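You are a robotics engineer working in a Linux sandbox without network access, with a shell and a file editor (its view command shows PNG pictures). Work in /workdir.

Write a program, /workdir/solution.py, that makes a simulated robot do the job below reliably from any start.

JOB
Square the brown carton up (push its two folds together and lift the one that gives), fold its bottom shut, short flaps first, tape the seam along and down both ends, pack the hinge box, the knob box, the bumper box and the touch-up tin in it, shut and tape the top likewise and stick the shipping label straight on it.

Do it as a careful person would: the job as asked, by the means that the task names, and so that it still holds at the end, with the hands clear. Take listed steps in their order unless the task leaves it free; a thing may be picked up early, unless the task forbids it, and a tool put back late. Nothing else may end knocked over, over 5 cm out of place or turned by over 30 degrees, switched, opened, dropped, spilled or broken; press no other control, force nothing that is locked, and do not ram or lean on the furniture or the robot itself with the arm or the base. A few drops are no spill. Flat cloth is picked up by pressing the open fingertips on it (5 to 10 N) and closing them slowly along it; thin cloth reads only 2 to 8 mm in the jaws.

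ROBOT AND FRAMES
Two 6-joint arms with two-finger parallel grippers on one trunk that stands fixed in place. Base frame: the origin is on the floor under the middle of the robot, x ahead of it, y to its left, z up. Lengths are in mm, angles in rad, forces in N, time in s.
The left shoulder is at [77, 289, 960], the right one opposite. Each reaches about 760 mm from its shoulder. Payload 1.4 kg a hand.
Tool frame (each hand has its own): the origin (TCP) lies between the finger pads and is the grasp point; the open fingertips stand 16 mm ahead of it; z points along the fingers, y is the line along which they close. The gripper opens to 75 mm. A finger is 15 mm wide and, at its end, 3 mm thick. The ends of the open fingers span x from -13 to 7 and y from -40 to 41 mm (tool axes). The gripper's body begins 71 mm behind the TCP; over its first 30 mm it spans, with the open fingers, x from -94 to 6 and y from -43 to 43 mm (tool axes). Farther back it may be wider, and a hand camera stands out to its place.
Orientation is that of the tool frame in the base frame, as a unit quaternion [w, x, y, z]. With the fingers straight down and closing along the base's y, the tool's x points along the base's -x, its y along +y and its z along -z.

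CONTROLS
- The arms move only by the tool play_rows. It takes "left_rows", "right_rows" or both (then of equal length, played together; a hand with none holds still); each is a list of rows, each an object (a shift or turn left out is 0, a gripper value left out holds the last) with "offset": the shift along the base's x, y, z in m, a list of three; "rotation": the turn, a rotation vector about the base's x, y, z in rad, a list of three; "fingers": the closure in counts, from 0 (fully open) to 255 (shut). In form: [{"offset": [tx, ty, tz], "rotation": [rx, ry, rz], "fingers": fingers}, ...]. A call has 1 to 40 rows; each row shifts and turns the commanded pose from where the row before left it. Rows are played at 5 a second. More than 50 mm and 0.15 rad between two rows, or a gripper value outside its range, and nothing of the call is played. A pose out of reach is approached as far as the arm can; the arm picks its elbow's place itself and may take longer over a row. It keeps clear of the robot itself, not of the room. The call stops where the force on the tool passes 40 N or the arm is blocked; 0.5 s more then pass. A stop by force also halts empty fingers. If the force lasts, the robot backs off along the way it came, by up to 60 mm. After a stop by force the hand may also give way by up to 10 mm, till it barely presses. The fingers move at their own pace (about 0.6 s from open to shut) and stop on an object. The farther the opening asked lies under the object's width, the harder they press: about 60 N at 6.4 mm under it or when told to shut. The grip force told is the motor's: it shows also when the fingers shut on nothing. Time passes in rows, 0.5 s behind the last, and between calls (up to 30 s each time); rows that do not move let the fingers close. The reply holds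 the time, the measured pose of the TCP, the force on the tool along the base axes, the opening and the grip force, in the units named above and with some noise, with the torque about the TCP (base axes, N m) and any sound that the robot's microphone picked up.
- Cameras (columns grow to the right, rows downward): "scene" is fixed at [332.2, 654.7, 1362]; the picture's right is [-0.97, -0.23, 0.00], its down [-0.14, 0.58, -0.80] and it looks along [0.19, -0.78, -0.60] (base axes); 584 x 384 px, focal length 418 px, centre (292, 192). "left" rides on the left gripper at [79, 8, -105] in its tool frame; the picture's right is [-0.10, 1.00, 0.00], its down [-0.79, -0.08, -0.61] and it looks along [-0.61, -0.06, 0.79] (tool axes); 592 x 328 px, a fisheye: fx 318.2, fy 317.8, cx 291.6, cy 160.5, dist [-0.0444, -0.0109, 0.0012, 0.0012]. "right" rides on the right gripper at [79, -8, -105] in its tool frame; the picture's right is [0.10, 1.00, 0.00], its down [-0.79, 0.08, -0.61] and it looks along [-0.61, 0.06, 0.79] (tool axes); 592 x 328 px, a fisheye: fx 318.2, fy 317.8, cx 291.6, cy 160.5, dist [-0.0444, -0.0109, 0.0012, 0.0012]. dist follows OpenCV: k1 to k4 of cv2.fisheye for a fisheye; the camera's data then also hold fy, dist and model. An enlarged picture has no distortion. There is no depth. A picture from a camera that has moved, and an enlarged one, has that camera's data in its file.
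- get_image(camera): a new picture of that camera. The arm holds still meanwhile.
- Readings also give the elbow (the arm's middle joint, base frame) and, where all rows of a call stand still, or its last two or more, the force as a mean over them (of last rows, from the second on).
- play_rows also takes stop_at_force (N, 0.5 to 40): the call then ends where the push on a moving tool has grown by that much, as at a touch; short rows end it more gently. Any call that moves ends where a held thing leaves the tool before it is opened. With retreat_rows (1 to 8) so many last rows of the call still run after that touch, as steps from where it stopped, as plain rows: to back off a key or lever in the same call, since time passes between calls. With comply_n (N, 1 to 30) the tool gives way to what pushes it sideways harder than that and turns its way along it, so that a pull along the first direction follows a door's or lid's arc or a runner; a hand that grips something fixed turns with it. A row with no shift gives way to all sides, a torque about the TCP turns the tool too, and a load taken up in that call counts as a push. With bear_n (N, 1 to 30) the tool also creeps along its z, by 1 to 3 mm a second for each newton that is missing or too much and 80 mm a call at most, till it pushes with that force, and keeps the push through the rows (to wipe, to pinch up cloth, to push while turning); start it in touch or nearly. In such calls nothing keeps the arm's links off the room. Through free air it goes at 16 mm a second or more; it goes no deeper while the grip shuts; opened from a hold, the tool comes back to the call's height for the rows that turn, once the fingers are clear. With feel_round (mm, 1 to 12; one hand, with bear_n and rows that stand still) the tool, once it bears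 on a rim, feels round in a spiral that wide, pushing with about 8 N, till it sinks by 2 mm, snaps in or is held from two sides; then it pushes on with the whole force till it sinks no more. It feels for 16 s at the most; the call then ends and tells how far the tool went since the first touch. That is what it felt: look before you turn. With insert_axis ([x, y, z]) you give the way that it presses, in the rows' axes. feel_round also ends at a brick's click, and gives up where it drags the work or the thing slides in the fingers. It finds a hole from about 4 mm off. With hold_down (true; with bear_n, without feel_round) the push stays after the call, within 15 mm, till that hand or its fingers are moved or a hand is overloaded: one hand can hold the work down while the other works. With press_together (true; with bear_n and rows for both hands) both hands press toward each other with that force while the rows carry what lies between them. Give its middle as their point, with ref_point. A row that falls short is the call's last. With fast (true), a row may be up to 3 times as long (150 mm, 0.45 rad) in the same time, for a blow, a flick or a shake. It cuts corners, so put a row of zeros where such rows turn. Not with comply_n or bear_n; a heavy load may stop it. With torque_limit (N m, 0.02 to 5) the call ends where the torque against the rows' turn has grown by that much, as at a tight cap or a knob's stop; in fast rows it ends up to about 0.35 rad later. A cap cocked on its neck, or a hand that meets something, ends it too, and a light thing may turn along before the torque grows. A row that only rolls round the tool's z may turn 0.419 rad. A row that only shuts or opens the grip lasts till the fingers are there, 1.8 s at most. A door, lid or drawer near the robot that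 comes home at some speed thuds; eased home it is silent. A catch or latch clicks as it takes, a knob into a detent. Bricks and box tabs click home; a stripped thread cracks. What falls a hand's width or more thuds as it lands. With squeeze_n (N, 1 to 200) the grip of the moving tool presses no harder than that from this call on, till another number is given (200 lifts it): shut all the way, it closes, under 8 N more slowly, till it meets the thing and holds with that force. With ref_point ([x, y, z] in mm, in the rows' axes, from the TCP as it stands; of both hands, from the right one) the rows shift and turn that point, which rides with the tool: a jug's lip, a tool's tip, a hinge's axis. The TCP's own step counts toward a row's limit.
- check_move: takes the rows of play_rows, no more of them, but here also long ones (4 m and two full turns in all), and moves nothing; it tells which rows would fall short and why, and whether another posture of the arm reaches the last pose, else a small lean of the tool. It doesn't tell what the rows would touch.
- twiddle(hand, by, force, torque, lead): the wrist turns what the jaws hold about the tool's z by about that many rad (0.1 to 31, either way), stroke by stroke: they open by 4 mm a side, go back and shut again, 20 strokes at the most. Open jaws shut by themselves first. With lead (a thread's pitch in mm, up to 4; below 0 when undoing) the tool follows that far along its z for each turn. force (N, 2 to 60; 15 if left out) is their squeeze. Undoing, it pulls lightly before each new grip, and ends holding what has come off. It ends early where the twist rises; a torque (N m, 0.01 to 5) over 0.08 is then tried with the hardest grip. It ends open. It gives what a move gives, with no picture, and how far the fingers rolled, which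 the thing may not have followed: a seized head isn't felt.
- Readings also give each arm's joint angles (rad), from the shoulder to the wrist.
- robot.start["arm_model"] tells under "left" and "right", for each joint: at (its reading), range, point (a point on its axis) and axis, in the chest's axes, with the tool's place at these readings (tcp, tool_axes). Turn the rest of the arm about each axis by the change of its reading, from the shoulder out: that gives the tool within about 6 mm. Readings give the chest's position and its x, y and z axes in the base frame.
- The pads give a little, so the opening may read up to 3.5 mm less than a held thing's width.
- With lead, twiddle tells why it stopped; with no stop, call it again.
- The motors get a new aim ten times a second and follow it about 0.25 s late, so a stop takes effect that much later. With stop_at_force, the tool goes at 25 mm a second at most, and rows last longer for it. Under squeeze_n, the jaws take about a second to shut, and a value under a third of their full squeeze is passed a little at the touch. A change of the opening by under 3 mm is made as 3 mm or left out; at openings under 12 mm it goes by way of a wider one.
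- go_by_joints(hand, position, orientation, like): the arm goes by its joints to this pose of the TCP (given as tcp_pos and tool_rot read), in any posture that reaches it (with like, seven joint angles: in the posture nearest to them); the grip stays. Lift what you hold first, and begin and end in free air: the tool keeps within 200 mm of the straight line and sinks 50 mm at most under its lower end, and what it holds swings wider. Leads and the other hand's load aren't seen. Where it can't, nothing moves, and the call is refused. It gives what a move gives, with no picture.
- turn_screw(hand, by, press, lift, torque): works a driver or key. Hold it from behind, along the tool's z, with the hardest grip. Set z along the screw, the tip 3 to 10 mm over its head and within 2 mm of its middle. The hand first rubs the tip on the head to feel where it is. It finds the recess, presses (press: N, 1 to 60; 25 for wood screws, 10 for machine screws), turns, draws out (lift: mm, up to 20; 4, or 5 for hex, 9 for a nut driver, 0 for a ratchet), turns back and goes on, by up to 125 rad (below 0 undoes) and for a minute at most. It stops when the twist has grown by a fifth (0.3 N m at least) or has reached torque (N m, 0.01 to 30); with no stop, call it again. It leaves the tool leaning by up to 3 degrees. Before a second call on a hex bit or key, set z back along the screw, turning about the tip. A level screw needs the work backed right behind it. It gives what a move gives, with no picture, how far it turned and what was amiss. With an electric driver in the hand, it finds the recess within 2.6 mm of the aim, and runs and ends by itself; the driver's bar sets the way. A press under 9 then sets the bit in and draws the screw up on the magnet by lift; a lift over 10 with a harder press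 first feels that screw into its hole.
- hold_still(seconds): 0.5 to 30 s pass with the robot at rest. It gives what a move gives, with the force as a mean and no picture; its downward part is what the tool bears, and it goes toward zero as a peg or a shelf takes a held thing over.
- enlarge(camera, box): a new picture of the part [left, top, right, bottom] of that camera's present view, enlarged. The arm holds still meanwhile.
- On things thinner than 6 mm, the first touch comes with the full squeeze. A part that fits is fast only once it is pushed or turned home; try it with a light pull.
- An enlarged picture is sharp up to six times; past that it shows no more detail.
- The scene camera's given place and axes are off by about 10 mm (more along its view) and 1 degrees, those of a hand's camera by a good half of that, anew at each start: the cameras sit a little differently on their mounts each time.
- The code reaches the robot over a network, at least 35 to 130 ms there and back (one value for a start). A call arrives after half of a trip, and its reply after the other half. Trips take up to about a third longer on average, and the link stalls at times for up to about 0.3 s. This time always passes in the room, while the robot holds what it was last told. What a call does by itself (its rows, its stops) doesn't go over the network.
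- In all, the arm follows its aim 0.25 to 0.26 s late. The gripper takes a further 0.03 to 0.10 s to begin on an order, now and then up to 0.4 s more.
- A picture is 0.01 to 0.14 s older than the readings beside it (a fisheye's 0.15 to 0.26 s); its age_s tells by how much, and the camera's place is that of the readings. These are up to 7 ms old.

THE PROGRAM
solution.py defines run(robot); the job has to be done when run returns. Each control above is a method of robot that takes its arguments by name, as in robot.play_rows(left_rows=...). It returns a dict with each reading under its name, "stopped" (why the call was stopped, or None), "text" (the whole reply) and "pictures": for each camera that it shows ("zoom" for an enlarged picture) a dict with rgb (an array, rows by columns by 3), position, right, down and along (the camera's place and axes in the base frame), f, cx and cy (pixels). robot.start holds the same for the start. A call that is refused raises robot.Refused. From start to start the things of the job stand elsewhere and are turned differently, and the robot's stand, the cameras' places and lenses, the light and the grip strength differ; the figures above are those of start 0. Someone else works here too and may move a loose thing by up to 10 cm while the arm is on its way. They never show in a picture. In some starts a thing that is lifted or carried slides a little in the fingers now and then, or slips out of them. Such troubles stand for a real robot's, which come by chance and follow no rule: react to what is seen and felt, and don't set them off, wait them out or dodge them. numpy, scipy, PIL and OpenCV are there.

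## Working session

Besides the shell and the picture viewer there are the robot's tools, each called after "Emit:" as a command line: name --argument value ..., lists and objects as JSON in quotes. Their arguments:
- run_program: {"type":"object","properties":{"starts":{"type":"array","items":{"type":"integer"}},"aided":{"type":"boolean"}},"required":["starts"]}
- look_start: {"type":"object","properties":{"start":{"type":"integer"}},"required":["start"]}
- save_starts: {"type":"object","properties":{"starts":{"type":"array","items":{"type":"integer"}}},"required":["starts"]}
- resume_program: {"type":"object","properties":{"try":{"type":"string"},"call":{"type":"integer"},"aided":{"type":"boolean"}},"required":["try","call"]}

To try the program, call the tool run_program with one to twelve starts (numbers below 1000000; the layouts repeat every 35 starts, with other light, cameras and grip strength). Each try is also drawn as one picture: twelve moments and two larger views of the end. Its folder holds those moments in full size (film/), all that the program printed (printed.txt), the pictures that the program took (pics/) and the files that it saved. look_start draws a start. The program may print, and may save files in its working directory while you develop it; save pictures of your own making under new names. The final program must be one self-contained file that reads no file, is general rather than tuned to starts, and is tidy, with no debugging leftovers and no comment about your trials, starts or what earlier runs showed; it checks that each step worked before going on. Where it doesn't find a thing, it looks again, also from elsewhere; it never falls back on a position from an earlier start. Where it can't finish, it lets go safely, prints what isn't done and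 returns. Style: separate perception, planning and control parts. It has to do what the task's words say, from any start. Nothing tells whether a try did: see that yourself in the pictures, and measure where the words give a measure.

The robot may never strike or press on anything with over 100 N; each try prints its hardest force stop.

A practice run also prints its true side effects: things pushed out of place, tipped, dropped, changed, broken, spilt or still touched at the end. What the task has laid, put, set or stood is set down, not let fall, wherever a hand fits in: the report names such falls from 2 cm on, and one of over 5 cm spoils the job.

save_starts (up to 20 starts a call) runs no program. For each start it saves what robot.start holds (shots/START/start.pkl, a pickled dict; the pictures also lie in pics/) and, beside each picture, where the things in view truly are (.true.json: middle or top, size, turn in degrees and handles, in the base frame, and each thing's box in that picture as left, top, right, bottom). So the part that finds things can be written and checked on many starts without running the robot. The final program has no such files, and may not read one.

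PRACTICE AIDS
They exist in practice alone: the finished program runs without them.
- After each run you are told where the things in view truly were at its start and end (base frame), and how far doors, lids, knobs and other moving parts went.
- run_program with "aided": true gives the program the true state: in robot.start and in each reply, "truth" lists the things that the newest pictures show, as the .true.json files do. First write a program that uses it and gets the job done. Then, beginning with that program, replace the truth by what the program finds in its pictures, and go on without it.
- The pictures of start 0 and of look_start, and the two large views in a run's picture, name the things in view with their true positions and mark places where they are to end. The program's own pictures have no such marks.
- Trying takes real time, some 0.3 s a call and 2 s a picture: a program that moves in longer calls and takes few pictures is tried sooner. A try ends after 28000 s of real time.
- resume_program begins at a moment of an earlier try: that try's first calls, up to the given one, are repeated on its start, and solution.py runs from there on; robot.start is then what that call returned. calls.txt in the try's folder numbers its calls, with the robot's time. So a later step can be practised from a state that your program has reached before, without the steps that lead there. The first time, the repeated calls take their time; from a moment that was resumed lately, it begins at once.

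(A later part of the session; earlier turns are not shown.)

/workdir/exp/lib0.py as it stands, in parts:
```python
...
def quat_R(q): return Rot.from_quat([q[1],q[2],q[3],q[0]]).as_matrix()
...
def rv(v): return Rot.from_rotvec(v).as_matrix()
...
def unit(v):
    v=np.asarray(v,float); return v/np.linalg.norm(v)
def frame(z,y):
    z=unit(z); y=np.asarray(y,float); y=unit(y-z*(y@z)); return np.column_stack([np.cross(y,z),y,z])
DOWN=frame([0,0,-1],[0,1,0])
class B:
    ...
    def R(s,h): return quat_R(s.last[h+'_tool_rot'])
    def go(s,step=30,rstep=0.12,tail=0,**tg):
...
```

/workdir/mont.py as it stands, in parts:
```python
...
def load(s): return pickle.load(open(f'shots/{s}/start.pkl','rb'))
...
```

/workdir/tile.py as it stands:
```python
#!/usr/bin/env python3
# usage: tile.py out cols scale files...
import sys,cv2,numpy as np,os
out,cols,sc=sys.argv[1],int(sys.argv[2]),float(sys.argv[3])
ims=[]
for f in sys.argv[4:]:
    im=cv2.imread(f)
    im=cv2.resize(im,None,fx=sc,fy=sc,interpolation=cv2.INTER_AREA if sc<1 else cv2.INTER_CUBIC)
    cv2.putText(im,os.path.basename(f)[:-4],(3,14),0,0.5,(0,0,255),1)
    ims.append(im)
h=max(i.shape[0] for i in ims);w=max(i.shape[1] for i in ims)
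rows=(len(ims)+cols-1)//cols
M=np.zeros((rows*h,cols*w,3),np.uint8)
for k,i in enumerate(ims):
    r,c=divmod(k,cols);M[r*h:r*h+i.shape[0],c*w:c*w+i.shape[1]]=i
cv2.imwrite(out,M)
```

Emit:
run_program --starts '[9]' --aided true

```text
start 9: the program ran to its end; ended at 13 s after 16 calls; force stops 0; side effects: none; picture: runs/005_start9/film.png
truly, at the start (base frame, mm): brown carton middle [413.0, 203.0, 742.0], turned -86.0 degrees; hinge box middle [447.0, -140.0, 762.0], turned 25.0 degrees; brown carton inside top [368.0, 200.0, 828.0], turned -86.0 degrees; knob box middle [557.0, -145.0, 765.0], turned 28.0 degrees; bumper box middle [562.0, -360.0, 754.0], turned -42.0 degrees; touch-up tin middle [389.0, -241.0, 758.0], turned 142.0 degrees; shipping label middle [693.0, -214.0, 815.0], turned -76.0 degrees; brown carton back bottom flap middle [330.0, 27.0, 752.0], turned to 0.0 degrees (shut 90.0, open 0.0); orange profile block middle [370.0, -508.0, 761.0], turned -90.0 degrees; brown carton front bottom flap middle [319.0, 197.0, 742.0], turned to 0.0 degrees (shut 90.0, open 0.0); brown carton left bottom flap middle [321.0, 232.0, 749.0], turned to 0.0 degrees (shut 90.0, open 0.0); green profile block middle [420.0, -450.0, 761.0], turned -90.0 degrees; brown carton right bottom flap middle [336.0, -7.0, 745.0], turned to -0.0 degrees (shut 90.0, open 0.0); brown carton back wall middle [424.0, 34.0, 752.0], turned to 178.0 degrees (shut 90.0, open 0.0); brown carton left wall middle [410.0, 238.0, 749.0], turned to 2.0 degrees (shut 90.0, open 0.0); brown carton right wall middle [426.0, -2.0, 745.0], turned to 2.0 degrees (shut 90.0, open 0.0)
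truly, at the end (base frame, mm): brown carton middle [413.0, 203.0, 742.0], turned -86.0 degrees; brown carton inside top [368.0, 200.0, 828.0], turned -86.0 degrees; knob box middle [557.0, -145.0, 765.0], turned 28.0 degrees; touch-up tin middle [389.0, -241.0, 758.0], turned 142.0 degrees; shipping label middle [693.0, -214.0, 815.0], turned -76.0 degrees; brown carton front top flap middle [506.0, 209.0, 742.0], turned to 0.0 degrees (shut 90.0, open 0.0); brown carton back wall middle [424.0, 34.0, 752.0], turned to 178.0 degrees (shut 90.0, open 0.0); brown carton left wall middle [410.0, 238.0, 749.0], turned to 2.0 degrees (shut 90.0, open 0.0); brown carton left top flap middle [500.0, 244.0, 749.0], turned to 0.0 degrees (shut 90.0, open 0.0); brown carton back top flap middle [518.0, 40.0, 752.0], turned to 0.0 degrees (shut 90.0, open 0.0); brown carton front bottom flap middle [319.0, 197.0, 742.0], turned to 0.0 degrees (shut 90.0, open 0.0); brown carton left bottom flap middle [321.0, 232.0, 749.0], turned to 0.0 degrees (shut 90.0, open 0.0); brown carton back bottom flap middle [330.0, 27.0, 752.0], turned to 0.0 degrees (shut 90.0, open 0.0); red tape gun middle [467.0, 426.0, 769.0], turned 8.0 degrees; leaflet middle [821.0, 182.0, 873.0], turned -101.0 degrees; label feeder middle [718.0, -208.0, 777.0], turned -76.0 degrees
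truly, parts that move: brown carton back bottom flap turns from 90 (shut) to 0 (open) degrees: 0 at the start, 0 to 0 on the way, 0 at the end; brown carton front bottom flap turns from 90 (shut) to 0 (open) degrees: 0 at the start, 0 to 0 on the way, 0 at the end; brown carton left bottom flap turns from 90 (shut) to 0 (open) degrees: 0 at the start, 0 to 0 on the way, 0 at the end; brown carton right bottom flap turns from 90 (shut) to 0 (open) degrees: -0 at the start, -0 to -0 on the way, -0 at the end; brown carton back wall turns from 90 (shut) to 0 (open) degrees: 178 at the start, 178 to 178 on the way, 178 at the end; brown carton left wall turns from 90 (shut) to 0 (open) degrees: 2 at the start, 2 to 2 on the way, 2 at the end; brown carton right wall turns from 90 (shut) to 0 (open) degrees: 2 at the start, 2 to 2 on the way, 2 at the end; brown carton back top flap turns from 90 (shut) to 0 (open) degrees: 0 at the start, 0 to 0 on the way, 0 at the end

left_grasp_force: 0.2
left_joint angles: [-0.419, 0.26, 0.0, 1.611, 1.26, 1.576, -0.398]
left_elbow: [139.8, 336.1, 1214.9]
right_tcp_pos: [393.5, -61.2, 898.0]
right_tool_rot: [0.254, -0.643, 0.673, 0.265]
right_ft_force: [-5.1, -3.3, 0.1]
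right_moment: [-0.14, 0.08, -0.06]
right_width: 74.9
right_grasp_force: 0.0
right_joint angles: [0.44, 0.339, 0.0, 1.84, 0.585, 0.906, -0.955]
right_elbow: [157.0, -253.9, 1209.0]
left joints allow a turn about the tool's z of: [1.571, -2.618]
right joints allow a turn about the tool's z of: [3.142, -1.047]
chest position: [0.0, 0.2, 960.1]
chest axes: [[1.0, 0.0, 0.0], [0.0, 1.0, 0.0], [0.0, 0.0, 1.0]] []
taken
[{'name': 'red tape gun', 'centre': [467.0, 426.0, 769.0], 'size': [307.0, 125.0, 58.0], 'yaw': 8.0, 'tilt': 0, 'foot_top_z': [740.0, 798.0], 'handles': [[377.0, 397.0, 769.0]]}]
left t 4.4 cmd [330. 440. 960.] err [-2.1 -0.4 -0.9] [ 0.3 -0.3  0.5] F [-6.3, -2.4, -2.7] w 74.9 stop None real 0.5
left t 5.1 cmd [330. 440. 960.] err [-2.  -0.4 -0.9] [ 0.5 -0.5  0.5] F [-5.2, -2.9, -3.8] w 74.9 stop None real 0.6
left t 5.9 cmd [330. 440. 960.] err [-1.9 -0.3 -0.8] [ 0.5 -0.5  0.5] F [-4.7, -2.9, -2.0] w 74.9 stop None real 0.5
left t 7.0 cmd [420. 470. 900.] err [-41.3 -14.1  28. ] [ -0.4 -16.9  -0.1] F [-7.6, -3.1, -2.7] w 74.9 stop None real 0.7
[{'name': 'red tape gun', 'centre': [467.0, 426.0, 769.0], 'size': [307.0, 125.0, 58.0], 'yaw': 8.0, 'tilt': 0, 'foot_top_z': [740.0, 798.0], 'handles': [[377.0, 397.0, 769.0]]}]
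left t 8.2 cmd [500. 490. 880.] err [-57.9 -17.5  34.3] [  0.7 -12.4   0.3] F [-8.3, -4.4, -1.2] w 74.9 stop None real 0.9
[{'name': 'red tape gun', 'centre': [467.0, 426.0, 769.0], 'size': [307.0, 125.0, 58.0], 'yaw': 8.0, 'tilt': 0, 'foot_top_z': [740.0, 798.0], 'handles': [[377.0, 397.0, 769.0]]}]
left t 10.0 cmd [560. 450. 850.] err [-52.1 -21.4  11.1] [-3.1 -8.  -8.1] F [7.6, 0.3, -0.7] w 74.9 stop None real 2.2
[{'name': 'red tape gun', 'centre': [467.0, 426.0, 769.0], 'size': [307.0, 125.0, 58.0], 'yaw': 8.0, 'tilt': 0, 'foot_top_z': [740.0, 798.0], 'handles': [[377.0, 397.0, 769.0]]}]
left t 12.6 cmd [ 330.  440. 1000.] err [-40.2 -12.1  19.8] [  1.5 -13.9   1. ] F [0.5, -2.1, -3.0] w 74.9 stop None real 1.8
right t 12.6 cmd [450. 150. 900.] err [-0.7 -7.  -6.4] [-1.9  0.7 -0.7] F [-4.2, -4.7, 3.0] w 74.9 stop None real 1.8
left hand would fall short: row 1 (row 1: joint 4 at its end (1 is at the shoulder); short by 308.0 mm and 0.0 rad; no clear posture reaches the last pose from here)
```

```bash
cd /workdir; head -c 1500 runs/005_start9/printed.txt; ls runs/005_start9/pics/*.png; ./tile.py v/a.png 3 1 $(ls runs/005_start9/pics/*.png | grep -v 000_)
```

```text
/workdir/runs/005_start9 ['.link', 'solution.py', 'printed.txt', 'pics']
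left t 3.6 cmd [330. 440. 960.] err [-2.  -1.1 -1.1] [ 0.3 -0.3  1.1] F [-6.1, -2.1, -2.0] w 74.9 stop None real 2.9
right t 3.6 cmd [400. -50. 900.] err [ -6.5 -11.2  -2. ] [-2.   1.8 -1.9] F [-5.1, -3.3, 0.1] w 74.9 stop None real 2.9
time_s: 3.6
left_tcp_pos: [328.0, 438.9, 958.9]
left_tool_rot: [0.003, -0.01, 1.0, 0.003]
left_ft_force: [-6.1, -2.1, -2.0]
left_moment: [-0.03, 0.0, 0.06]
left_width: 74.9
left_grasp_force: 0.2
left_joint angles: [-0.419, 0.26, 0.0, 1.611, 1.26, 1.576, -0.398]
left_elbow: [139.8, 336.1, 1214.9]
right_tcp_pos: [393.5, -61.2, 898.0]
right_tool_rot: [0.254, -0.643, 0.673, 0.265]
right_ft_force: [-5.1, -3.3, 0.1]
right_moment: [-0.14, 0.08, -0.06]
right_width: 74.9
right_grasp_force: 0.0
right_joint angles: [0.44, 0.339, 0.0, 1.84, 0.585, 0.906, -0.955]
right_elbow: [157.0, -253.9, 1209.0]
left joints allow a turn about the tool's z of: [1.571, -2.618]
right joints allow a turn about the tool's z of: [3.142, -1.047]
chest position: [0.0, 0.2, 960.1]
chest axes: [[1.0, 0.0, 0.0], [0.0, 1.0, 0.0], [0.0, 0.0, 1.0]] []
taken
[{'name': 'red tape gun', 'centre': [467.0, 426.0, 769.0], 'size': [307.0, 125.0, 58.0], 'yaw': 8.0, 'tilt': 0, 'foot_top_z': [740.0, 798.0], 'handles': [[377.0, 397.0, 769.0]]}]
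left t 4.4 cmd [330. 440. 960.] err [-2.1 -0.4 -0.9] [ 0.3 -0.3  0.5] F [-6.3, -2.4, -2.7] w 74.9 stop None real 0.5
left t 5.1 cmd [330. 440. 960.] err [-2.  -0.4 -0.9] [ 0.5 -0.5 runs/005_start9/pics/000_left.png
runs/005_start9/pics/000_right.png
runs/005_start9/pics/000_scene.png
runs/005_start9/pics/002_left.png
runs/005_start9/pics/003_scene.png
runs/005_start9/pics/008_left.png
runs/005_start9/pics/010_left.png
runs/005_start9/pics/013_left.png
runs/005_start9/pics/015_scene.png
runs/005_start9/pics/016_right.png
```

View /workdir/v/a.png

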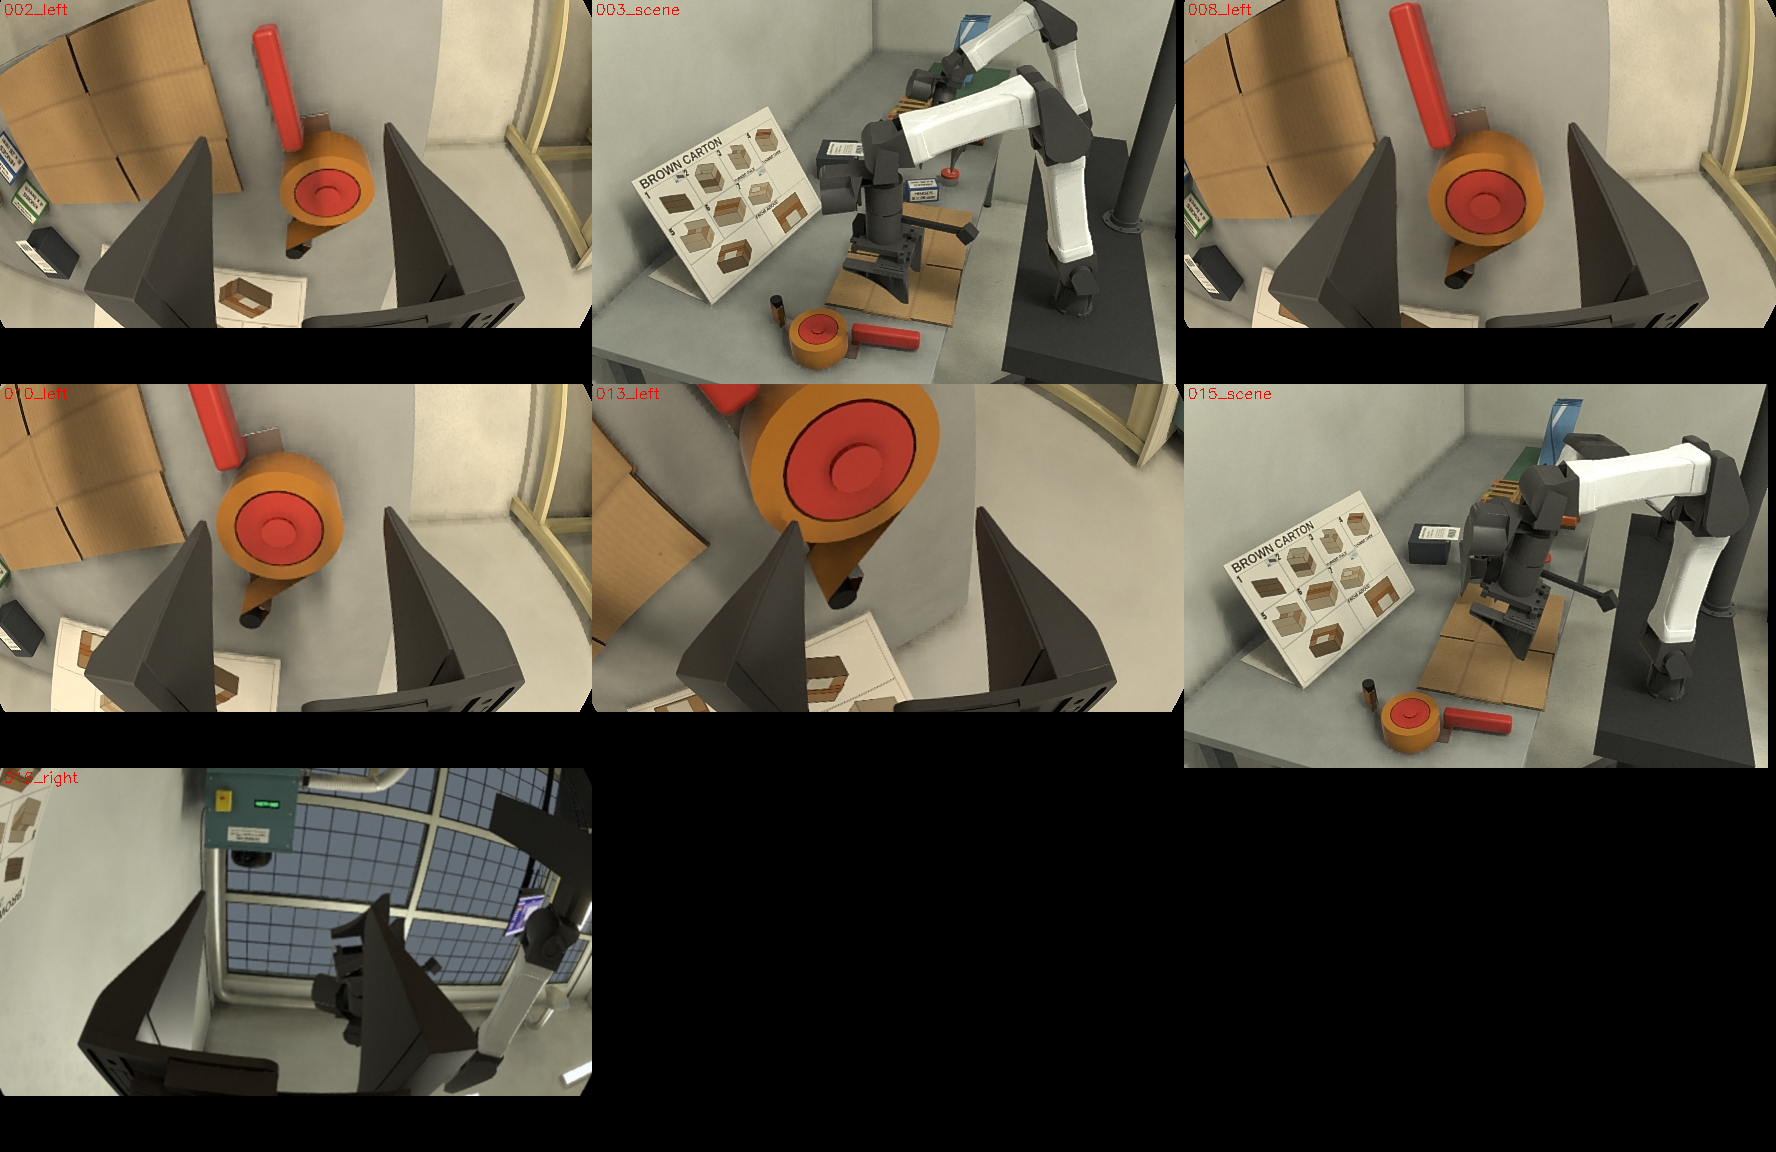

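View /workdir/runs/005_start9/film.png

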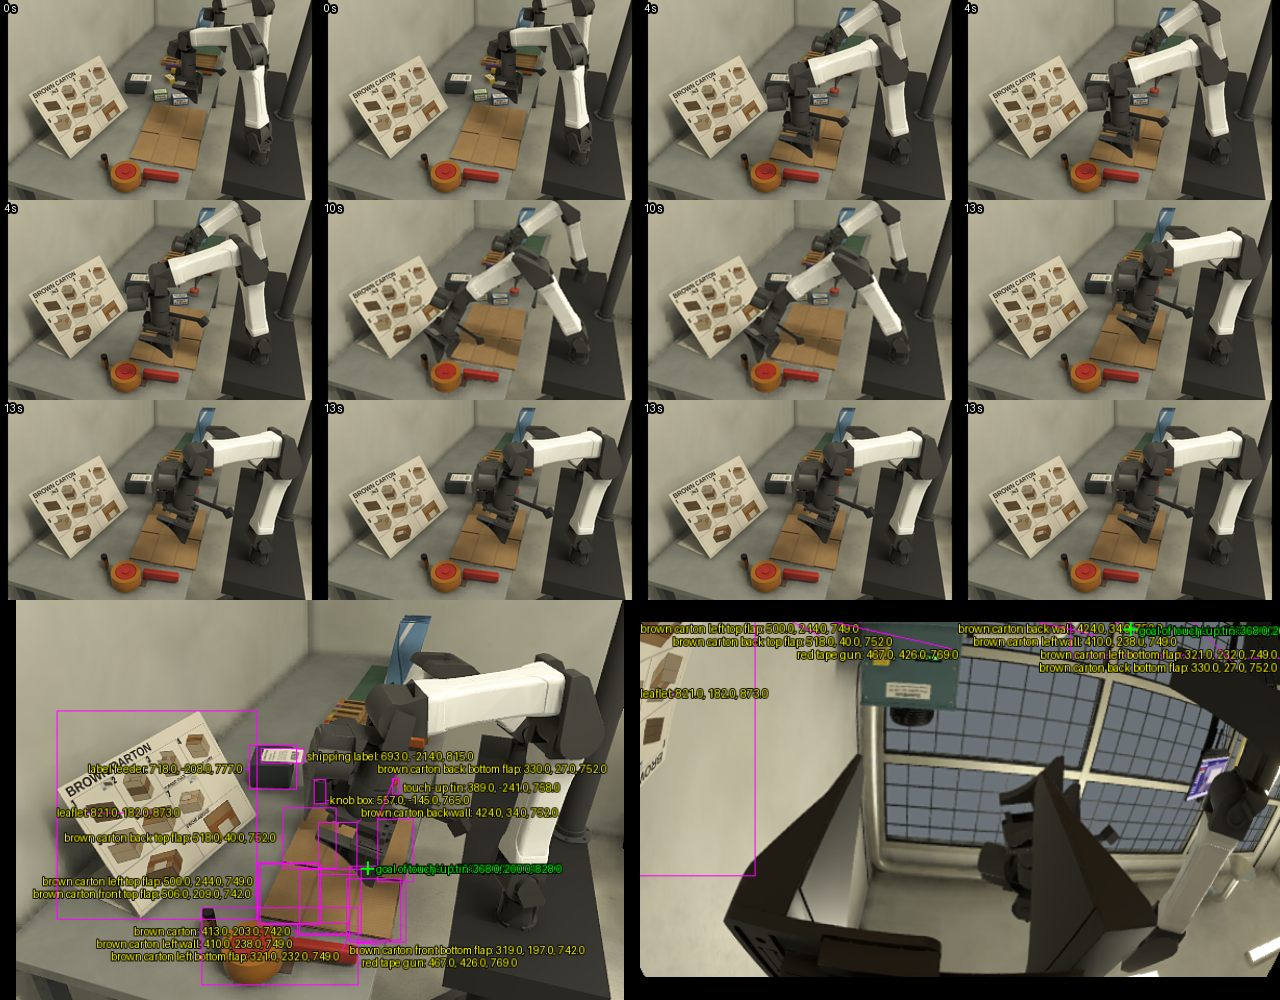

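```bash
cd /workdir; cat > exp/kin.py <<'E'
SIDE={'left':1,'right':-1}
LIM=np.array([[-2.58,3.02],[-1.536,2.059],[0.035,3.054],[-1.536,1.536],[0.035,3.107],[-2.059,2.059]])
def ik(h,p,R):
    s=SIDE[h]; p=np.asarray(p,float); z=R[:,2]
    w6=p-168.1*z-44.2*R[:,0]-np.array([60,300*s,960])
    az=np.arctan2(w6[1],w6[0]); er=np.array([np.cos(az),np.sin(az),0]); et=np.array([-er[1],er[0],0]); ez=np.array([0,0,1.])
    pitch=np.arctan2(z@er,z[2])%(2*np.pi); side=np.arcsin(np.clip(z@et,-1,1))
    r=w6@er-74*np.sin(pitch)-20; hh=w6[2]-74*np.cos(pitch)
    d=np.hypot(r,hh); c=(d*d-264**2-252.2**2)/(2*264*252.2)
    bend=np.arccos(np.clip(c,-1,1))
    q2=np.arctan2(r,hh)-np.arctan2(252.2*np.sin(bend),264+252.2*np.cos(bend))
    q4=bend+0.2402; q5=pitch-q2-q4
    x0=np.cos(pitch)*er-np.sin(pitch)*ez
    roll=np.arctan2(np.cross(x0,R[:,0])@z,x0@R[:,0])
    q=np.array([-s*az,q2,q4,q5,np.pi/2+s*side,-s*roll])
    m=min((q-LIM[:,0]).min(),(LIM[:,1]-q).min(),(516.2-d)/100)
    return q,m
E
cat > exp/t.py <<'E'
for s in range(0,40,7):
    d=pickle.load(open(f'shots/{s}/start.pkl','rb'))
    for h in('left','right'):
        q,m=ik(h,d[h+'_tcp_pos'],quat_R(d[h+'_tool_rot'])); print((q-np.delete(d[h+'_joint angles'],2)).round(3))
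print(ik('right',[393.5, -61.2, 898.0],quat_R([0.254, -0.643, 0.673, 0.265])),[0.44, 0.339, 0.0, 1.84, 0.585, 0.906, -0.955])
E
cat exp/lib0.py exp/kin.py exp/t.py > /tmp/t.py; python3 /tmp/t.py; python3 -c "
import mujoco; print(mujoco.__version__)"; for g in egl osmesa; do MUJOCO_GL=$g python3 -c "
import mujoco
m=mujoco.MjModel.from_xml_string('<mujoco><worldbody><geom size=\"1\"/></worldbody></mujoco>');d=mujoco.MjData(m);r=mujoco.Renderer(m,100,100);r.update_scene(d);print(r.render().shape)" 2>&1 | tail -1; done
```

```text
[ 0.    -0.    -0.009  0.008  0.002  0.001]
[-0.001 -0.    -0.008  0.006 -0.001 -0.001]
[-0.     0.001 -0.009  0.007  0.    -0.   ]
[-0.001  0.002 -0.007  0.007 -0.002 -0.001]
[ 0.     0.001 -0.009  0.008  0.     0.   ]
[-0.002  0.001 -0.007  0.008 -0.    -0.001]
[-0.     0.004 -0.01   0.007  0.001  0.002]
[ 0.001 -0.    -0.008  0.007 -0.001 -0.001]
[ 0.     0.001 -0.01   0.008 -0.    -0.   ]
[-0.     0.003 -0.01   0.008 -0.001 -0.   ]
[-0.     0.002 -0.009  0.008 -0.001 -0.001]
[ 0.001  0.001 -0.008  0.007  0.001 -0.001]
(array([ 0.43625755,  0.33552498,  1.83819452,  0.59081223,  0.90437305,
       -0.95706963]), np.float64(0.869373054998569)) [0.44, 0.339, 0.0, 1.84, 0.585, 0.906, -0.955]
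3.10.0
AttributeError: 'NoneType' object has no attribute 'eglQueryString'
AttributeError: 'NoneType' object has no attribute 'glGetError'
```

```bash
cd /workdir; cat >> exp/kin.py <<'E'
def proj(pic,P):
    d=np.atleast_2d(P)-pic['position']; x,y,z=d@pic['right'],d@pic['down'],d@pic['along']
    if 'dist' in pic:
        r=np.hypot(x,y)+1e-9; t=np.arctan2(r,z); k=pic['dist']; td=t*(1+k[0]*t**2+k[1]*t**4+k[2]*t**6+k[3]*t**8)
        return np.column_stack([pic['cx']+pic['f']*td*x/r,pic['cy']+pic['fy']*td*y/r])
    return np.column_stack([pic['cx']+pic['f']*x/z,pic['cy']+pic['f']*y/z])
def zoom(robot,cam,pic,P,rad):
    u,v=proj(pic,P)[0]; s=rad*pic['f']/np.linalg.norm(np.array(P)-pic['position']); H,W=pic['rgb'].shape[:2]
    return robot.enlarge(camera=cam,box=[int(max(0,u-s*W/H)),int(max(0,v-s)),int(min(W,u+s*W/H)),int(min(H,v+s))])
E
cat > exp/e2.py <<'E'
def run(robot):
    b=B(robot); sc=robot.start['pictures']['scene']
    P=np.array([400,380,900.])
    v=unit(P-sc['position']); 
    z=unit(np.array([0,0,-1.])-v*(-v[2]))
    for R,f in ((frame(np.cross(v,[0,0,-1.]),-v),0),(frame(z,-v),0),(frame(z,-v)@rv([0,0,np.pi/2]),0),(frame(z,-v)@rv([0,0,np.pi/2]),255)):
        print(ik('left',P,R))
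        if ik('left',P,R)[1]<0: continue
        b.go(left=(P,R,f),tail=3)
        zoom(robot,'scene',sc,P-R[:,2]*110-R[:,0]*20,160)
        zoom(robot,'scene',sc,P-R[:,2]*45-R[:,0]*20,80)
    # stiffness: press on the table
    b.go(left=([620,330,800],rv([0,-0.6,0])@DOWN,255))
    b.go(left=([400,200,800],DOWN,255))
    for z in (780,770,765,760,755,750,745,740,745,750,755,760,765,770,780,800):
        b.go(left=([400,200,z],DOWN),tail=2)
    for x in (401,402,403,405,407,410,409,408,407,405,403,400):
        b.go(left=([x,200+x-400,800],DOWN),tail=2)
    b.go(left=([400,200,900],DOWN,0))
    for P,R in (([650,400,880],rv([0,0,-1.9])@rv([0,0.0,0])@DOWN),([640,400,860],rv([0,-0.5,0])@rv([0,0,-1.57])@rv([0,0.3,0])@DOWN),([640,400,860],rv([0,-0.5,0])@rv([0,0,1.57])@rv([0,0.3,0])@DOWN)):
        print(ik('left',P,R))
        if ik('left',P,R)[1]<0: continue
        b.go(left=([500,400,920],rv([0,-0.4,0])@DOWN))
        b.go(left=(P,R),tail=2)
        pic=robot.get_image(camera='left')['pictures']['left']
        try: zoom(robot,'left',pic,[610,410,780],60)
        except Exception as e: print(e)
E
cat exp/lib0.py exp/kin.py exp/e2.py > solution.py
```

```text
(no output)
```

Emit:
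run_program --starts '[9]'

```text
start 9: the program ran to its end; ended at 62 s after 48 calls; force stops 0; side effects: none; picture: runs/006_start9/film.png
truly, at the start (base frame, mm): brown carton middle [413.0, 203.0, 742.0], turned -86.0 degrees; hinge box middle [447.0, -140.0, 762.0], turned 25.0 degrees; brown carton inside top [368.0, 200.0, 828.0], turned -86.0 degrees; knob box middle [557.0, -145.0, 765.0], turned 28.0 degrees; bumper box middle [562.0, -360.0, 754.0], turned -42.0 degrees; touch-up tin middle [389.0, -241.0, 758.0], turned 142.0 degrees; shipping label middle [693.0, -214.0, 815.0], turned -76.0 degrees; brown carton back bottom flap middle [330.0, 27.0, 752.0], turned to 0.0 degrees (shut 90.0, open 0.0); orange profile block middle [370.0, -508.0, 761.0], turned -90.0 degrees; brown carton front bottom flap middle [319.0, 197.0, 742.0], turned to 0.0 degrees (shut 90.0, open 0.0); brown carton left bottom flap middle [321.0, 232.0, 749.0], turned to 0.0 degrees (shut 90.0, open 0.0); green profile block middle [420.0, -450.0, 761.0], turned -90.0 degrees; brown carton right bottom flap middle [336.0, -7.0, 745.0], turned to -0.0 degrees (shut 90.0, open 0.0); brown carton back wall middle [424.0, 34.0, 752.0], turned to 178.0 degrees (shut 90.0, open 0.0); brown carton left wall middle [410.0, 238.0, 749.0], turned to 2.0 degrees (shut 90.0, open 0.0); brown carton right wall middle [426.0, -2.0, 745.0], turned to 2.0 degrees (shut 90.0, open 0.0)
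truly, at the end (base frame, mm): brown carton middle [413.0, 203.0, 742.0], turned -86.0 degrees; hinge box middle [447.0, -140.0, 762.0], turned 25.0 degrees; brown carton inside top [368.0, 200.0, 828.0], turned -86.0 degrees; knob box middle [557.0, -145.0, 765.0], turned 28.0 degrees; bumper box middle [562.0, -360.0, 754.0], turned -42.0 degrees; touch-up tin middle [389.0, -241.0, 758.0], turned 142.0 degrees; shipping label middle [693.0, -214.0, 815.0], turned -76.0 degrees; red tape gun middle [467.0, 426.0, 769.0], turned 8.0 degrees; orange profile block middle [370.0, -508.0, 761.0], turned -90.0 degrees; brown carton left top flap middle [500.0, 244.0, 749.0], turned to 0.0 degrees (shut 90.0, open 0.0); green profile block middle [420.0, -450.0, 761.0], turned -90.0 degrees; brown carton front top flap middle [506.0, 209.0, 742.0], turned to 0.0 degrees (shut 90.0, open 0.0); leaflet middle [821.0, 182.0, 873.0], turned -101.0 degrees; red profile block middle [480.0, -508.0, 761.0], turned -90.0 degrees; brown carton left wall middle [410.0, 238.0, 749.0], turned to 2.0 degrees (shut 90.0, open 0.0); yellow profile block middle [540.0, -450.0, 761.0], turned -90.0 degrees
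truly, parts that move: brown carton back bottom flap turns from 90 (shut) to 0 (open) degrees: 0 at the start, 0 to 0 on the way, 0 at the end; brown carton front bottom flap turns from 90 (shut) to 0 (open) degrees: 0 at the start, 0 to 0 on the way, 0 at the end; brown carton left bottom flap turns from 90 (shut) to 0 (open) degrees: 0 at the start, 0 to 0 on the way, 0 at the end; brown carton right bottom flap turns from 90 (shut) to 0 (open) degrees: -0 at the start, -0 to -0 on the way, -0 at the end; brown carton back wall turns from 90 (shut) to 0 (open) degrees: 178 at the start, 178 to 178 on the way, 178 at the end; brown carton left wall turns from 90 (shut) to 0 (open) degrees: 2 at the start, 2 to 2 on the way, 2 at the end; brown carton right wall turns from 90 (shut) to 0 (open) degrees: 2 at the start, 2 to 2 on the way, 2 at the end; brown carton left top flap turns from 90 (shut) to 0 (open) degrees: 0 at the start, 0 to 0 on the way, 0 at the end
e real 0.9
left t 33.3 cmd [400. 200. 800.] err [ -3.4   3.6 -14.3] [ 0.5  1.4 -0.6] F [-0.1, -0.1, -4.1] w 0.0 stop None real 0.7
left t 34.4 cmd [401. 201. 800.] err [ -4.3   2.5 -14.1] [ 0.5  1.4 -0.6] F [-0.7, 0.5, -3.9] w 0.0 stop None real 0.7
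left t 35.6 cmd [402. 202. 800.] err [ -3.7   2.  -13.2] [ 0.5  1.1 -0.5] F [-1.5, -0.2, -3.1] w 0.0 stop None real 0.8
left t 36.8 cmd [403. 203. 800.] err [ -4.4   1.5 -13. ] [ 0.5  1.1 -0.5] F [-1.1, 0.1, -3.3] w 0.0 stop None real 1.3
left t 37.9 cmd [405. 205. 800.] err [ -4.3  -0.7 -11.6] [ 0.3  0.9 -0.3] F [-1.9, 0.7, -2.3] w 0.0 stop None real 0.8
left t 39.0 cmd [407. 207. 800.] err [ -4.   -1.1 -10.1] [ 0.3  0.8 -0.1] F [-1.9, 0.5, -2.8] w 0.0 stop None real 1.0
left t 40.2 cmd [410. 210. 800.] err [-3.2 -1.5 -8.1] [0.2 0.5 0.1] F [-3.6, -0.5, -2.2] w 0.0 stop None real 0.8
left t 41.3 cmd [409. 209. 800.] err [-2.2 -0.6 -7.9] [0.2 0.5 0.1] F [-3.4, 0.7, -1.4] w 0.0 stop None real 0.8
left t 42.5 cmd [408. 208. 800.] err [-1.   0.1 -7.8] [0.2 0.3 0. ] F [-1.0, 0.1, -1.3] w 0.0 stop None real 1.3
left t 43.6 cmd [407. 207. 800.] err [ 0.   0.6 -7.7] [0.2 0.3 0. ] F [0.7, 0.4, -1.3] w 0.0 stop None real 0.8
left t 44.7 cmd [405. 205. 800.] err [ 2.2  1.9 -7.5] [ 0.2  0.2 -0.1] F [3.4, -1.5, -1.7] w 0.0 stop None real 0.7
left t 45.9 cmd [403. 203. 800.] err [ 4.1  3.  -7.5] [ 0.1  0.2 -0.2] F [5.8, -0.5, -1.5] w 0.0 stop None real 0.8
left t 47.0 cmd [400. 200. 800.] err [ 1.2  3.6 -9.5] [ 0.3  1.  -0.3] F [6.9, -1.1, -2.1] w 0.0 stop None real 0.8
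left t 48.4 cmd [400. 200. 900.] err [  4.3   2.1 -17.6] [ 0.2  0.6 -0.2] F [-0.4, 1.3, -2.8] w 74.9 stop None real 1.5
(array([-0.10070467,  1.28838412,  0.2402    ,  1.61300854,  1.57079633,
       -2.00070467]), np.float64(-0.6548511797079106))
(array([-0.01589629,  0.92052056,  1.15330007,  0.56376569,  1.86314879,
       -1.5845331 ]), np.float64(0.4744669028695434))
left t 50.6 cmd [500. 400. 920.] err [-10.5  -0.9  -5. ] [0.5 2.2 1. ] F [-4.5, -1.6, -1.1] w 74.9 stop None real 1.5
left t 54.3 cmd [640. 400. 860.] err [-4.4  0.8  3.7] [-1.3  0.3  0.6] F [-6.8, 0.4, 0.6] w 74.9 stop None real 2.5
(array([-0.36032295,  1.19320401,  0.61306326,  0.96637204,  1.11747436,
        1.21855042]), np.float64(0.08940050031285579))
left t 57.9 cmd [500. 400. 920.] err [  2.3   2.3 -11.5] [ 1.2  1.7 -1.3] F [7.6, 1.6, 1.5] w 74.9 stop None real 3.0
left t 61.6 cmd [640. 400. 860.] err [-2.  -3.6  7.2] [ 1.2  0.4 -0.8] F [-11.7, -4.5, 0.4] w 74.9 stop None real 2.8
```

```bash
cd /workdir; grep '^left' runs/006_start9/printed.txt | head -22 | cut -c1-120; ./tile.py v/a.png 3 1 $(ls runs/006_start9/pics/*.png | grep -v 000_)
```

```text
left t 3.1 cmd [400. 380. 900.] err [-0.5 -4.   0.1] [-1.  -1.5  0.4] F [-8.8, 1.4, -0.4] w 74.9 stop None real 2.1
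left t 7.2 cmd [400. 380. 900.] err [-1.4  3.2 -4.6] [1.2 1.7 0.6] F [6.4, -1.0, -2.0] w 74.9 stop None real 2.4
left t 9.1 cmd [400. 380. 900.] err [-1.4  3.1 -4.6] [1.1 1.7 0.5] F [5.3, -1.2, -1.1] w 0.0 stop None real 1.2
left t 12.7 cmd [620. 330. 800.] err [-1.6  2.1 14. ] [ 1.7  0.6 -1.4] F [1.1, -0.9, 2.5] w 0.0 stop None real 2.2
left t 15.0 cmd [400. 200. 800.] err [  5.3   1.6 -12.5] [ 0.1 -0.2 -1.1] F [5.6, -2.1, -2.6] w 0.0 stop None real 2.2
left t 16.2 cmd [400. 200. 780.] err [1.  2.1 2.6] [ 0.1  0.  -0.7] F [2.4, -0.1, 0.8] w 0.0 stop None real 0.8
left t 17.3 cmd [400. 200. 770.] err [4.6 1.3 9.6] [-0.2 -1.  -0.6] F [0.3, 0.3, 2.7] w 0.0 stop None real 0.8
left t 18.4 cmd [400. 200. 765.] err [ 5.1  1.1 10.2] [-0.2 -1.  -0.7] F [-0.8, 1.1, 2.5] w 0.0 stop None real 0.8
left t 19.6 cmd [400. 200. 760.] err [5.5 0.9 9.8] [-0.2 -1.  -0.6] F [0.5, 0.1, 1.7] w 0.0 stop None real 1.3
left t 20.7 cmd [400. 200. 755.] err [ 5.6  0.7 10.9] [-0.1 -1.  -0.7] F [-2.0, 0.9, 3.9] w 0.0 stop None real 0.9
left t 21.9 cmd [400. 200. 750.] err [ 5.6  0.5 15.5] [-0.1 -1.  -0.7] F [-0.1, 2.0, 6.3] w 0.0 stop None real 1.1
left t 23.0 cmd [400. 200. 745.] err [ 5.6  0.6 20.2] [-0.1 -1.  -0.7] F [-2.0, 1.0, 9.2] w 0.0 stop None real 1.2
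left t 24.2 cmd [400. 200. 740.] err [ 5.6  0.7 24.7] [-0.1 -0.9 -0.7] F [-5.5, 1.8, 12.4] w 0.0 stop None real 1.0
left t 25.3 cmd [400. 200. 745.] err [ 5.7  0.8 20. ] [-0.1 -1.  -0.6] F [-3.1, 1.0, 11.1] w 0.0 stop None real 1.7
left t 26.4 cmd [400. 200. 750.] err [ 5.7  0.8 15.4] [-0.1 -1.  -0.6] F [-3.2, 1.2, 8.8] w 0.0 stop None real 1.0
left t 27.6 cmd [400. 200. 755.] err [ 5.8  1.4 10.7] [-0.1 -1.  -0.6] F [-1.6, 0.4, 6.2] w 0.0 stop None real 1.2
left t 28.7 cmd [400. 200. 760.] err [5.6 1.2 6.1] [-0.1 -0.9 -0.6] F [-1.4, 0.7, 4.3] w 0.0 stop None real 1.0
left t 29.9 cmd [400. 200. 765.] err [5.3 1.1 1.5] [-0.1 -0.8 -0.6] F [-0.5, -0.2, 2.4] w 0.0 stop None real 1.0
left t 31.0 cmd [400. 200. 770.] err [ 4.8  1.2 -3.1] [-0.1 -0.7 -0.6] F [-1.4, 1.1, 0.2] w 0.0 stop None real 1.5
left t 32.1 cmd [400. 200. 780.] err [ -0.8   2.6 -11. ] [ 0.2  0.6 -0.6] F [-0.1, 0.4, -1.7] w 0.0 stop None real 0.9
left t 33.3 cmd [400. 200. 800.] err [ -3.4   3.6 -14.3] [ 0.5  1.4 -0.6] F [-0.1, -0.1, -4.1] w 0.0 stop None real 0.7
left t 34.4 cmd [401. 201. 800.] err [ -4.3   2.5 -14.1] [ 0.5  1.4 -0.6] F [-0.7, 0.5, -3.9] w 0.0 stop None real 0.7
```

View /workdir/v/a.png

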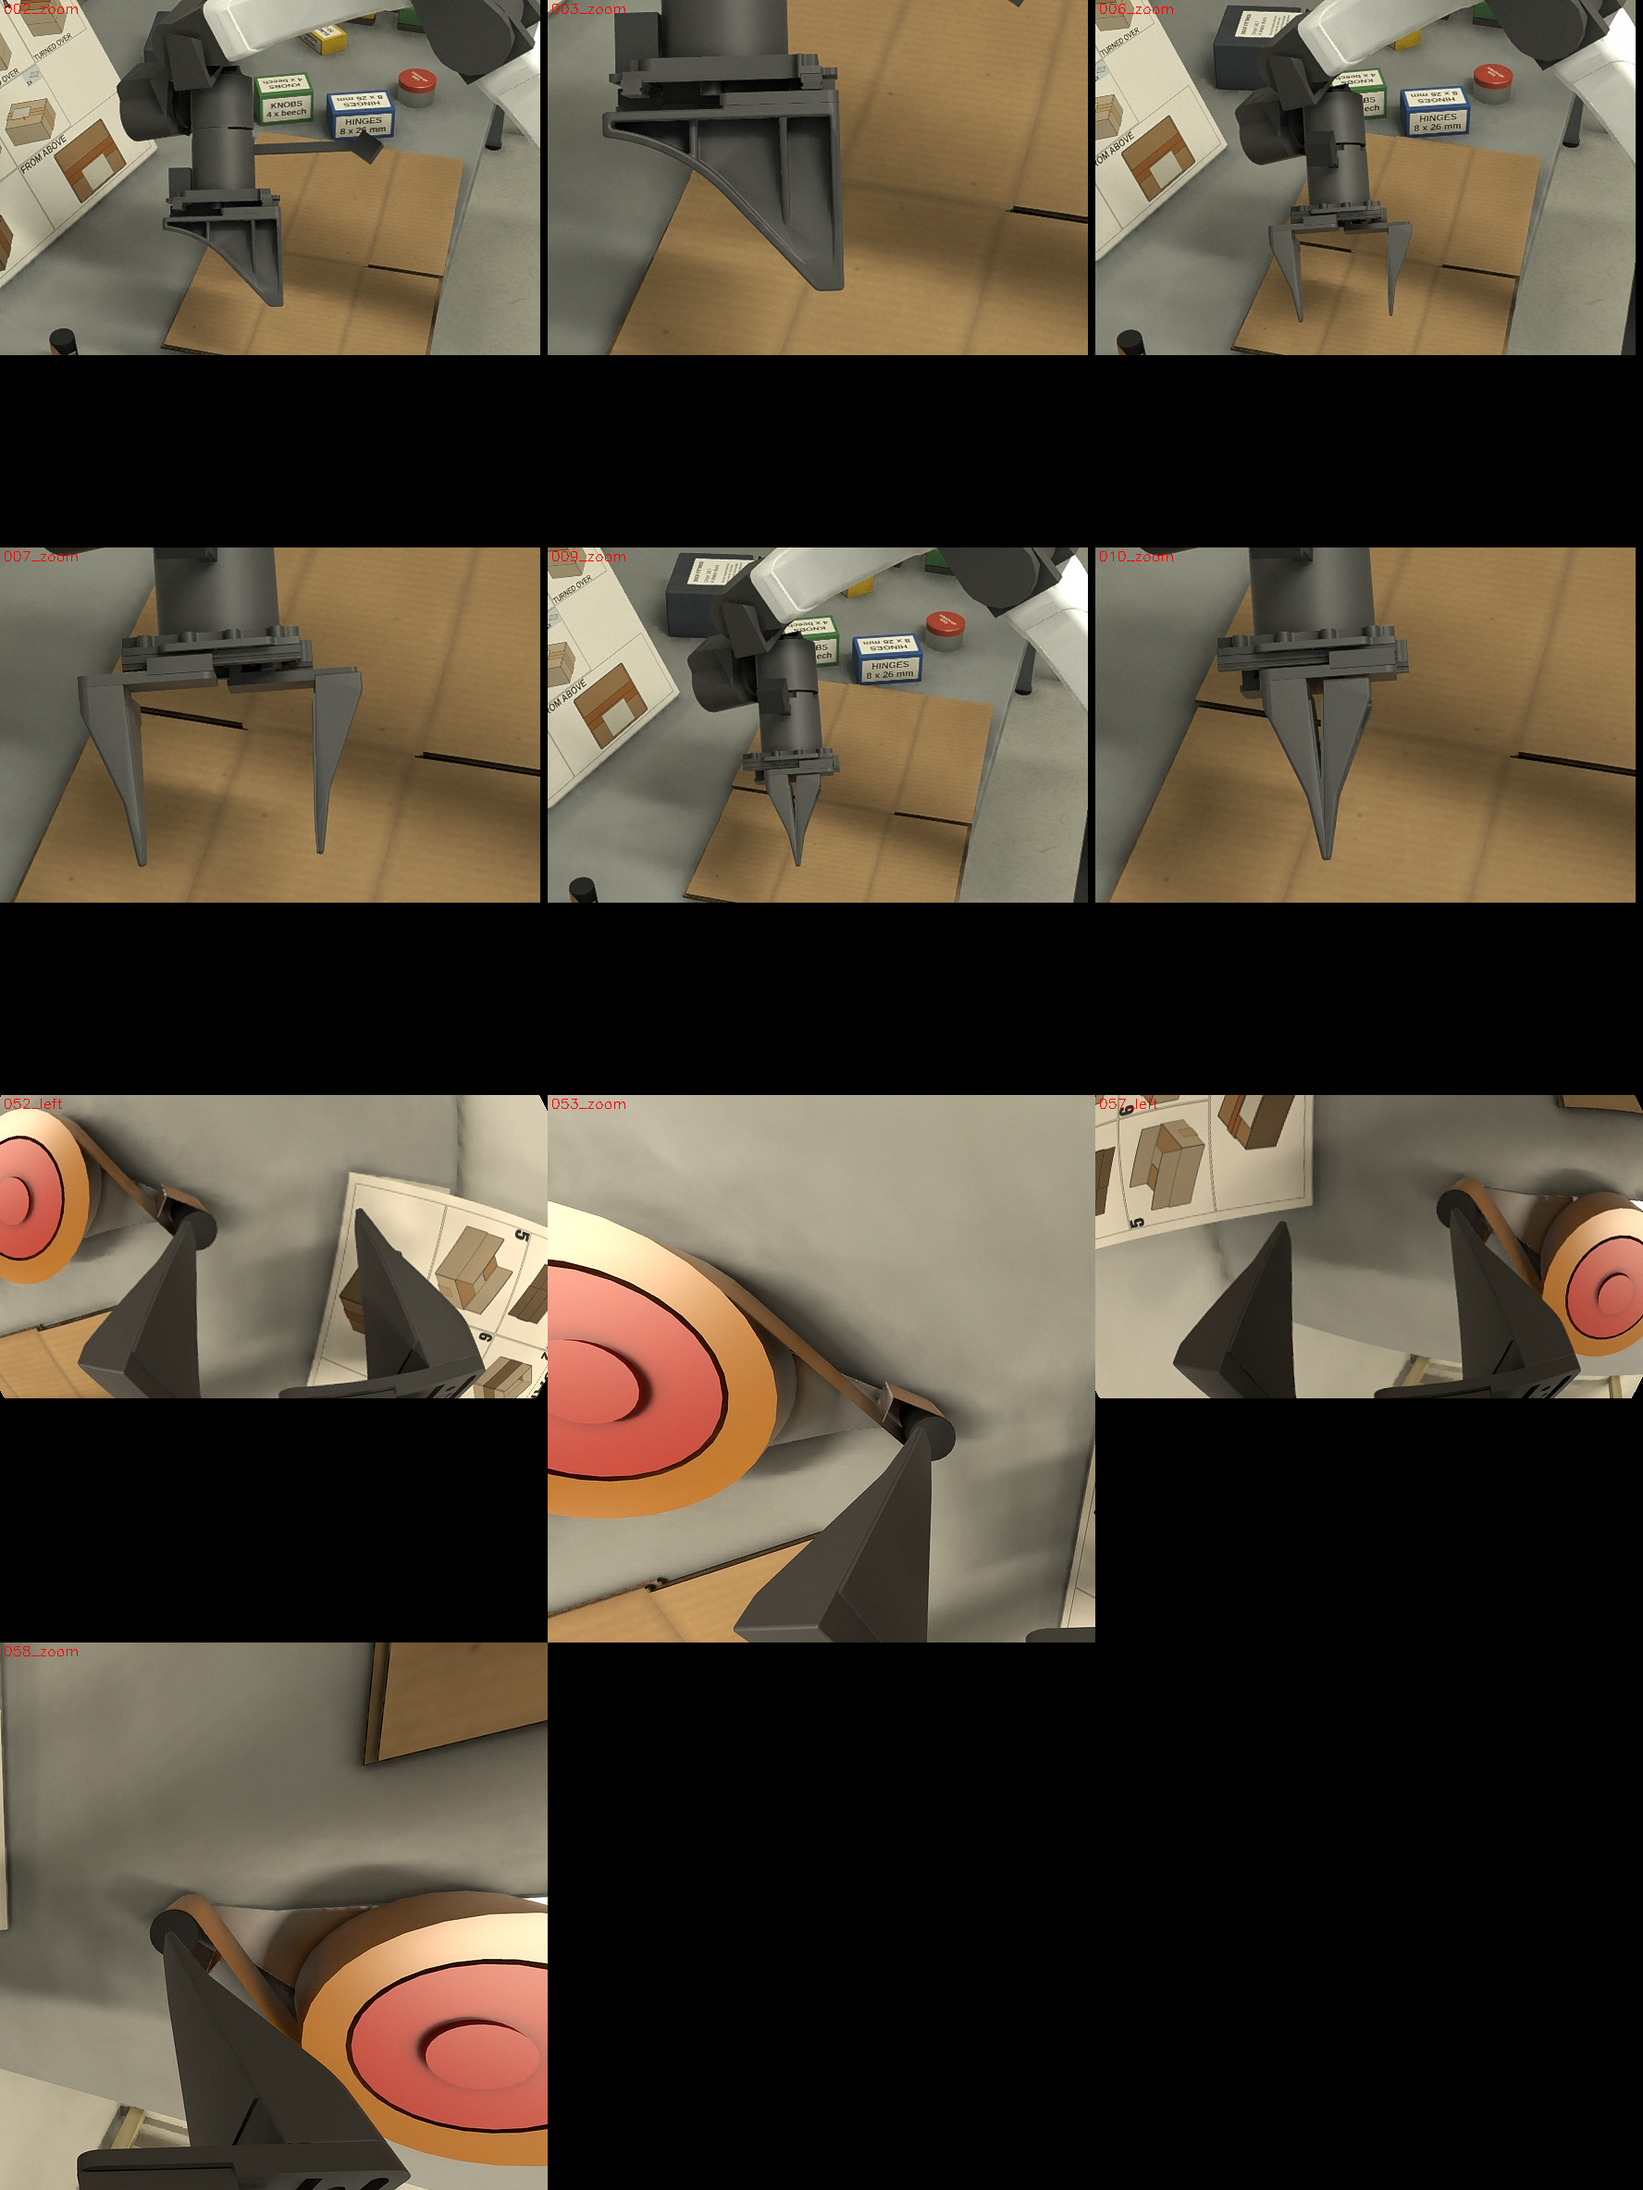

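```bash
cd /workdir; cat >> exp/kin.py <<'E'
def truth(robot,cam='scene',show=True):
    r=robot.get_image(camera=cam); T={t['name'].replace('brown carton ',''):t for t in r['truth']}
    if show:
        print('  T:',' | '.join(f"{n} {t['now']:.0f}" for n,t in T.items() if 'now' in t), [(T[n]['centre'],T[n]['yaw'],T[n]['tilt']) for n in ('brown carton',) if n in T])
    return T
RX=lambda d: rv([np.radians(d),0,0]); RY=lambda d: rv([0,np.radians(d),0]); RZ=lambda d: rv([0,0,np.radians(d)])
def tip(P,R): return (np.array(P,float)-R[:,2]*8,R)
E
cat > exp/e3.py <<'E'
def run(robot):
    b=B(robot)
    RL=RX(-40)@DOWN; RR=RX(15)@DOWN
    b.go(left=tip([425,295,820],RL)+(255,),right=tip([425,-155,820],RR)+(255,))
    b.go(left=tip([425,290,725],RL),right=tip([425,-152,725],RR),step=10)
    truth(robot)
    for d in (10,20,30,40):
        b.go(left=tip([425,283-d/2,725],RL),right=tip([425,-143+d,735],RR),step=5)
        truth(robot)
    for a in (15,30,45,60,75,90,100):
        c,s=np.cos(np.radians(a)),np.sin(np.radians(a))
        b.go(right=tip([425,35-172*c+ 25*c,740+150*s],RX(15+a/4)@DOWN),step=8)
        truth(robot)
    b.go(right=tip([425,-60,900],RX(40)@DOWN),step=8)
    truth(robot)
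    robot.hold_still(seconds=10)
    truth(robot)
E
cat exp/lib0.py exp/kin.py exp/e3.py > solution.py
```

```text
(no output)
```

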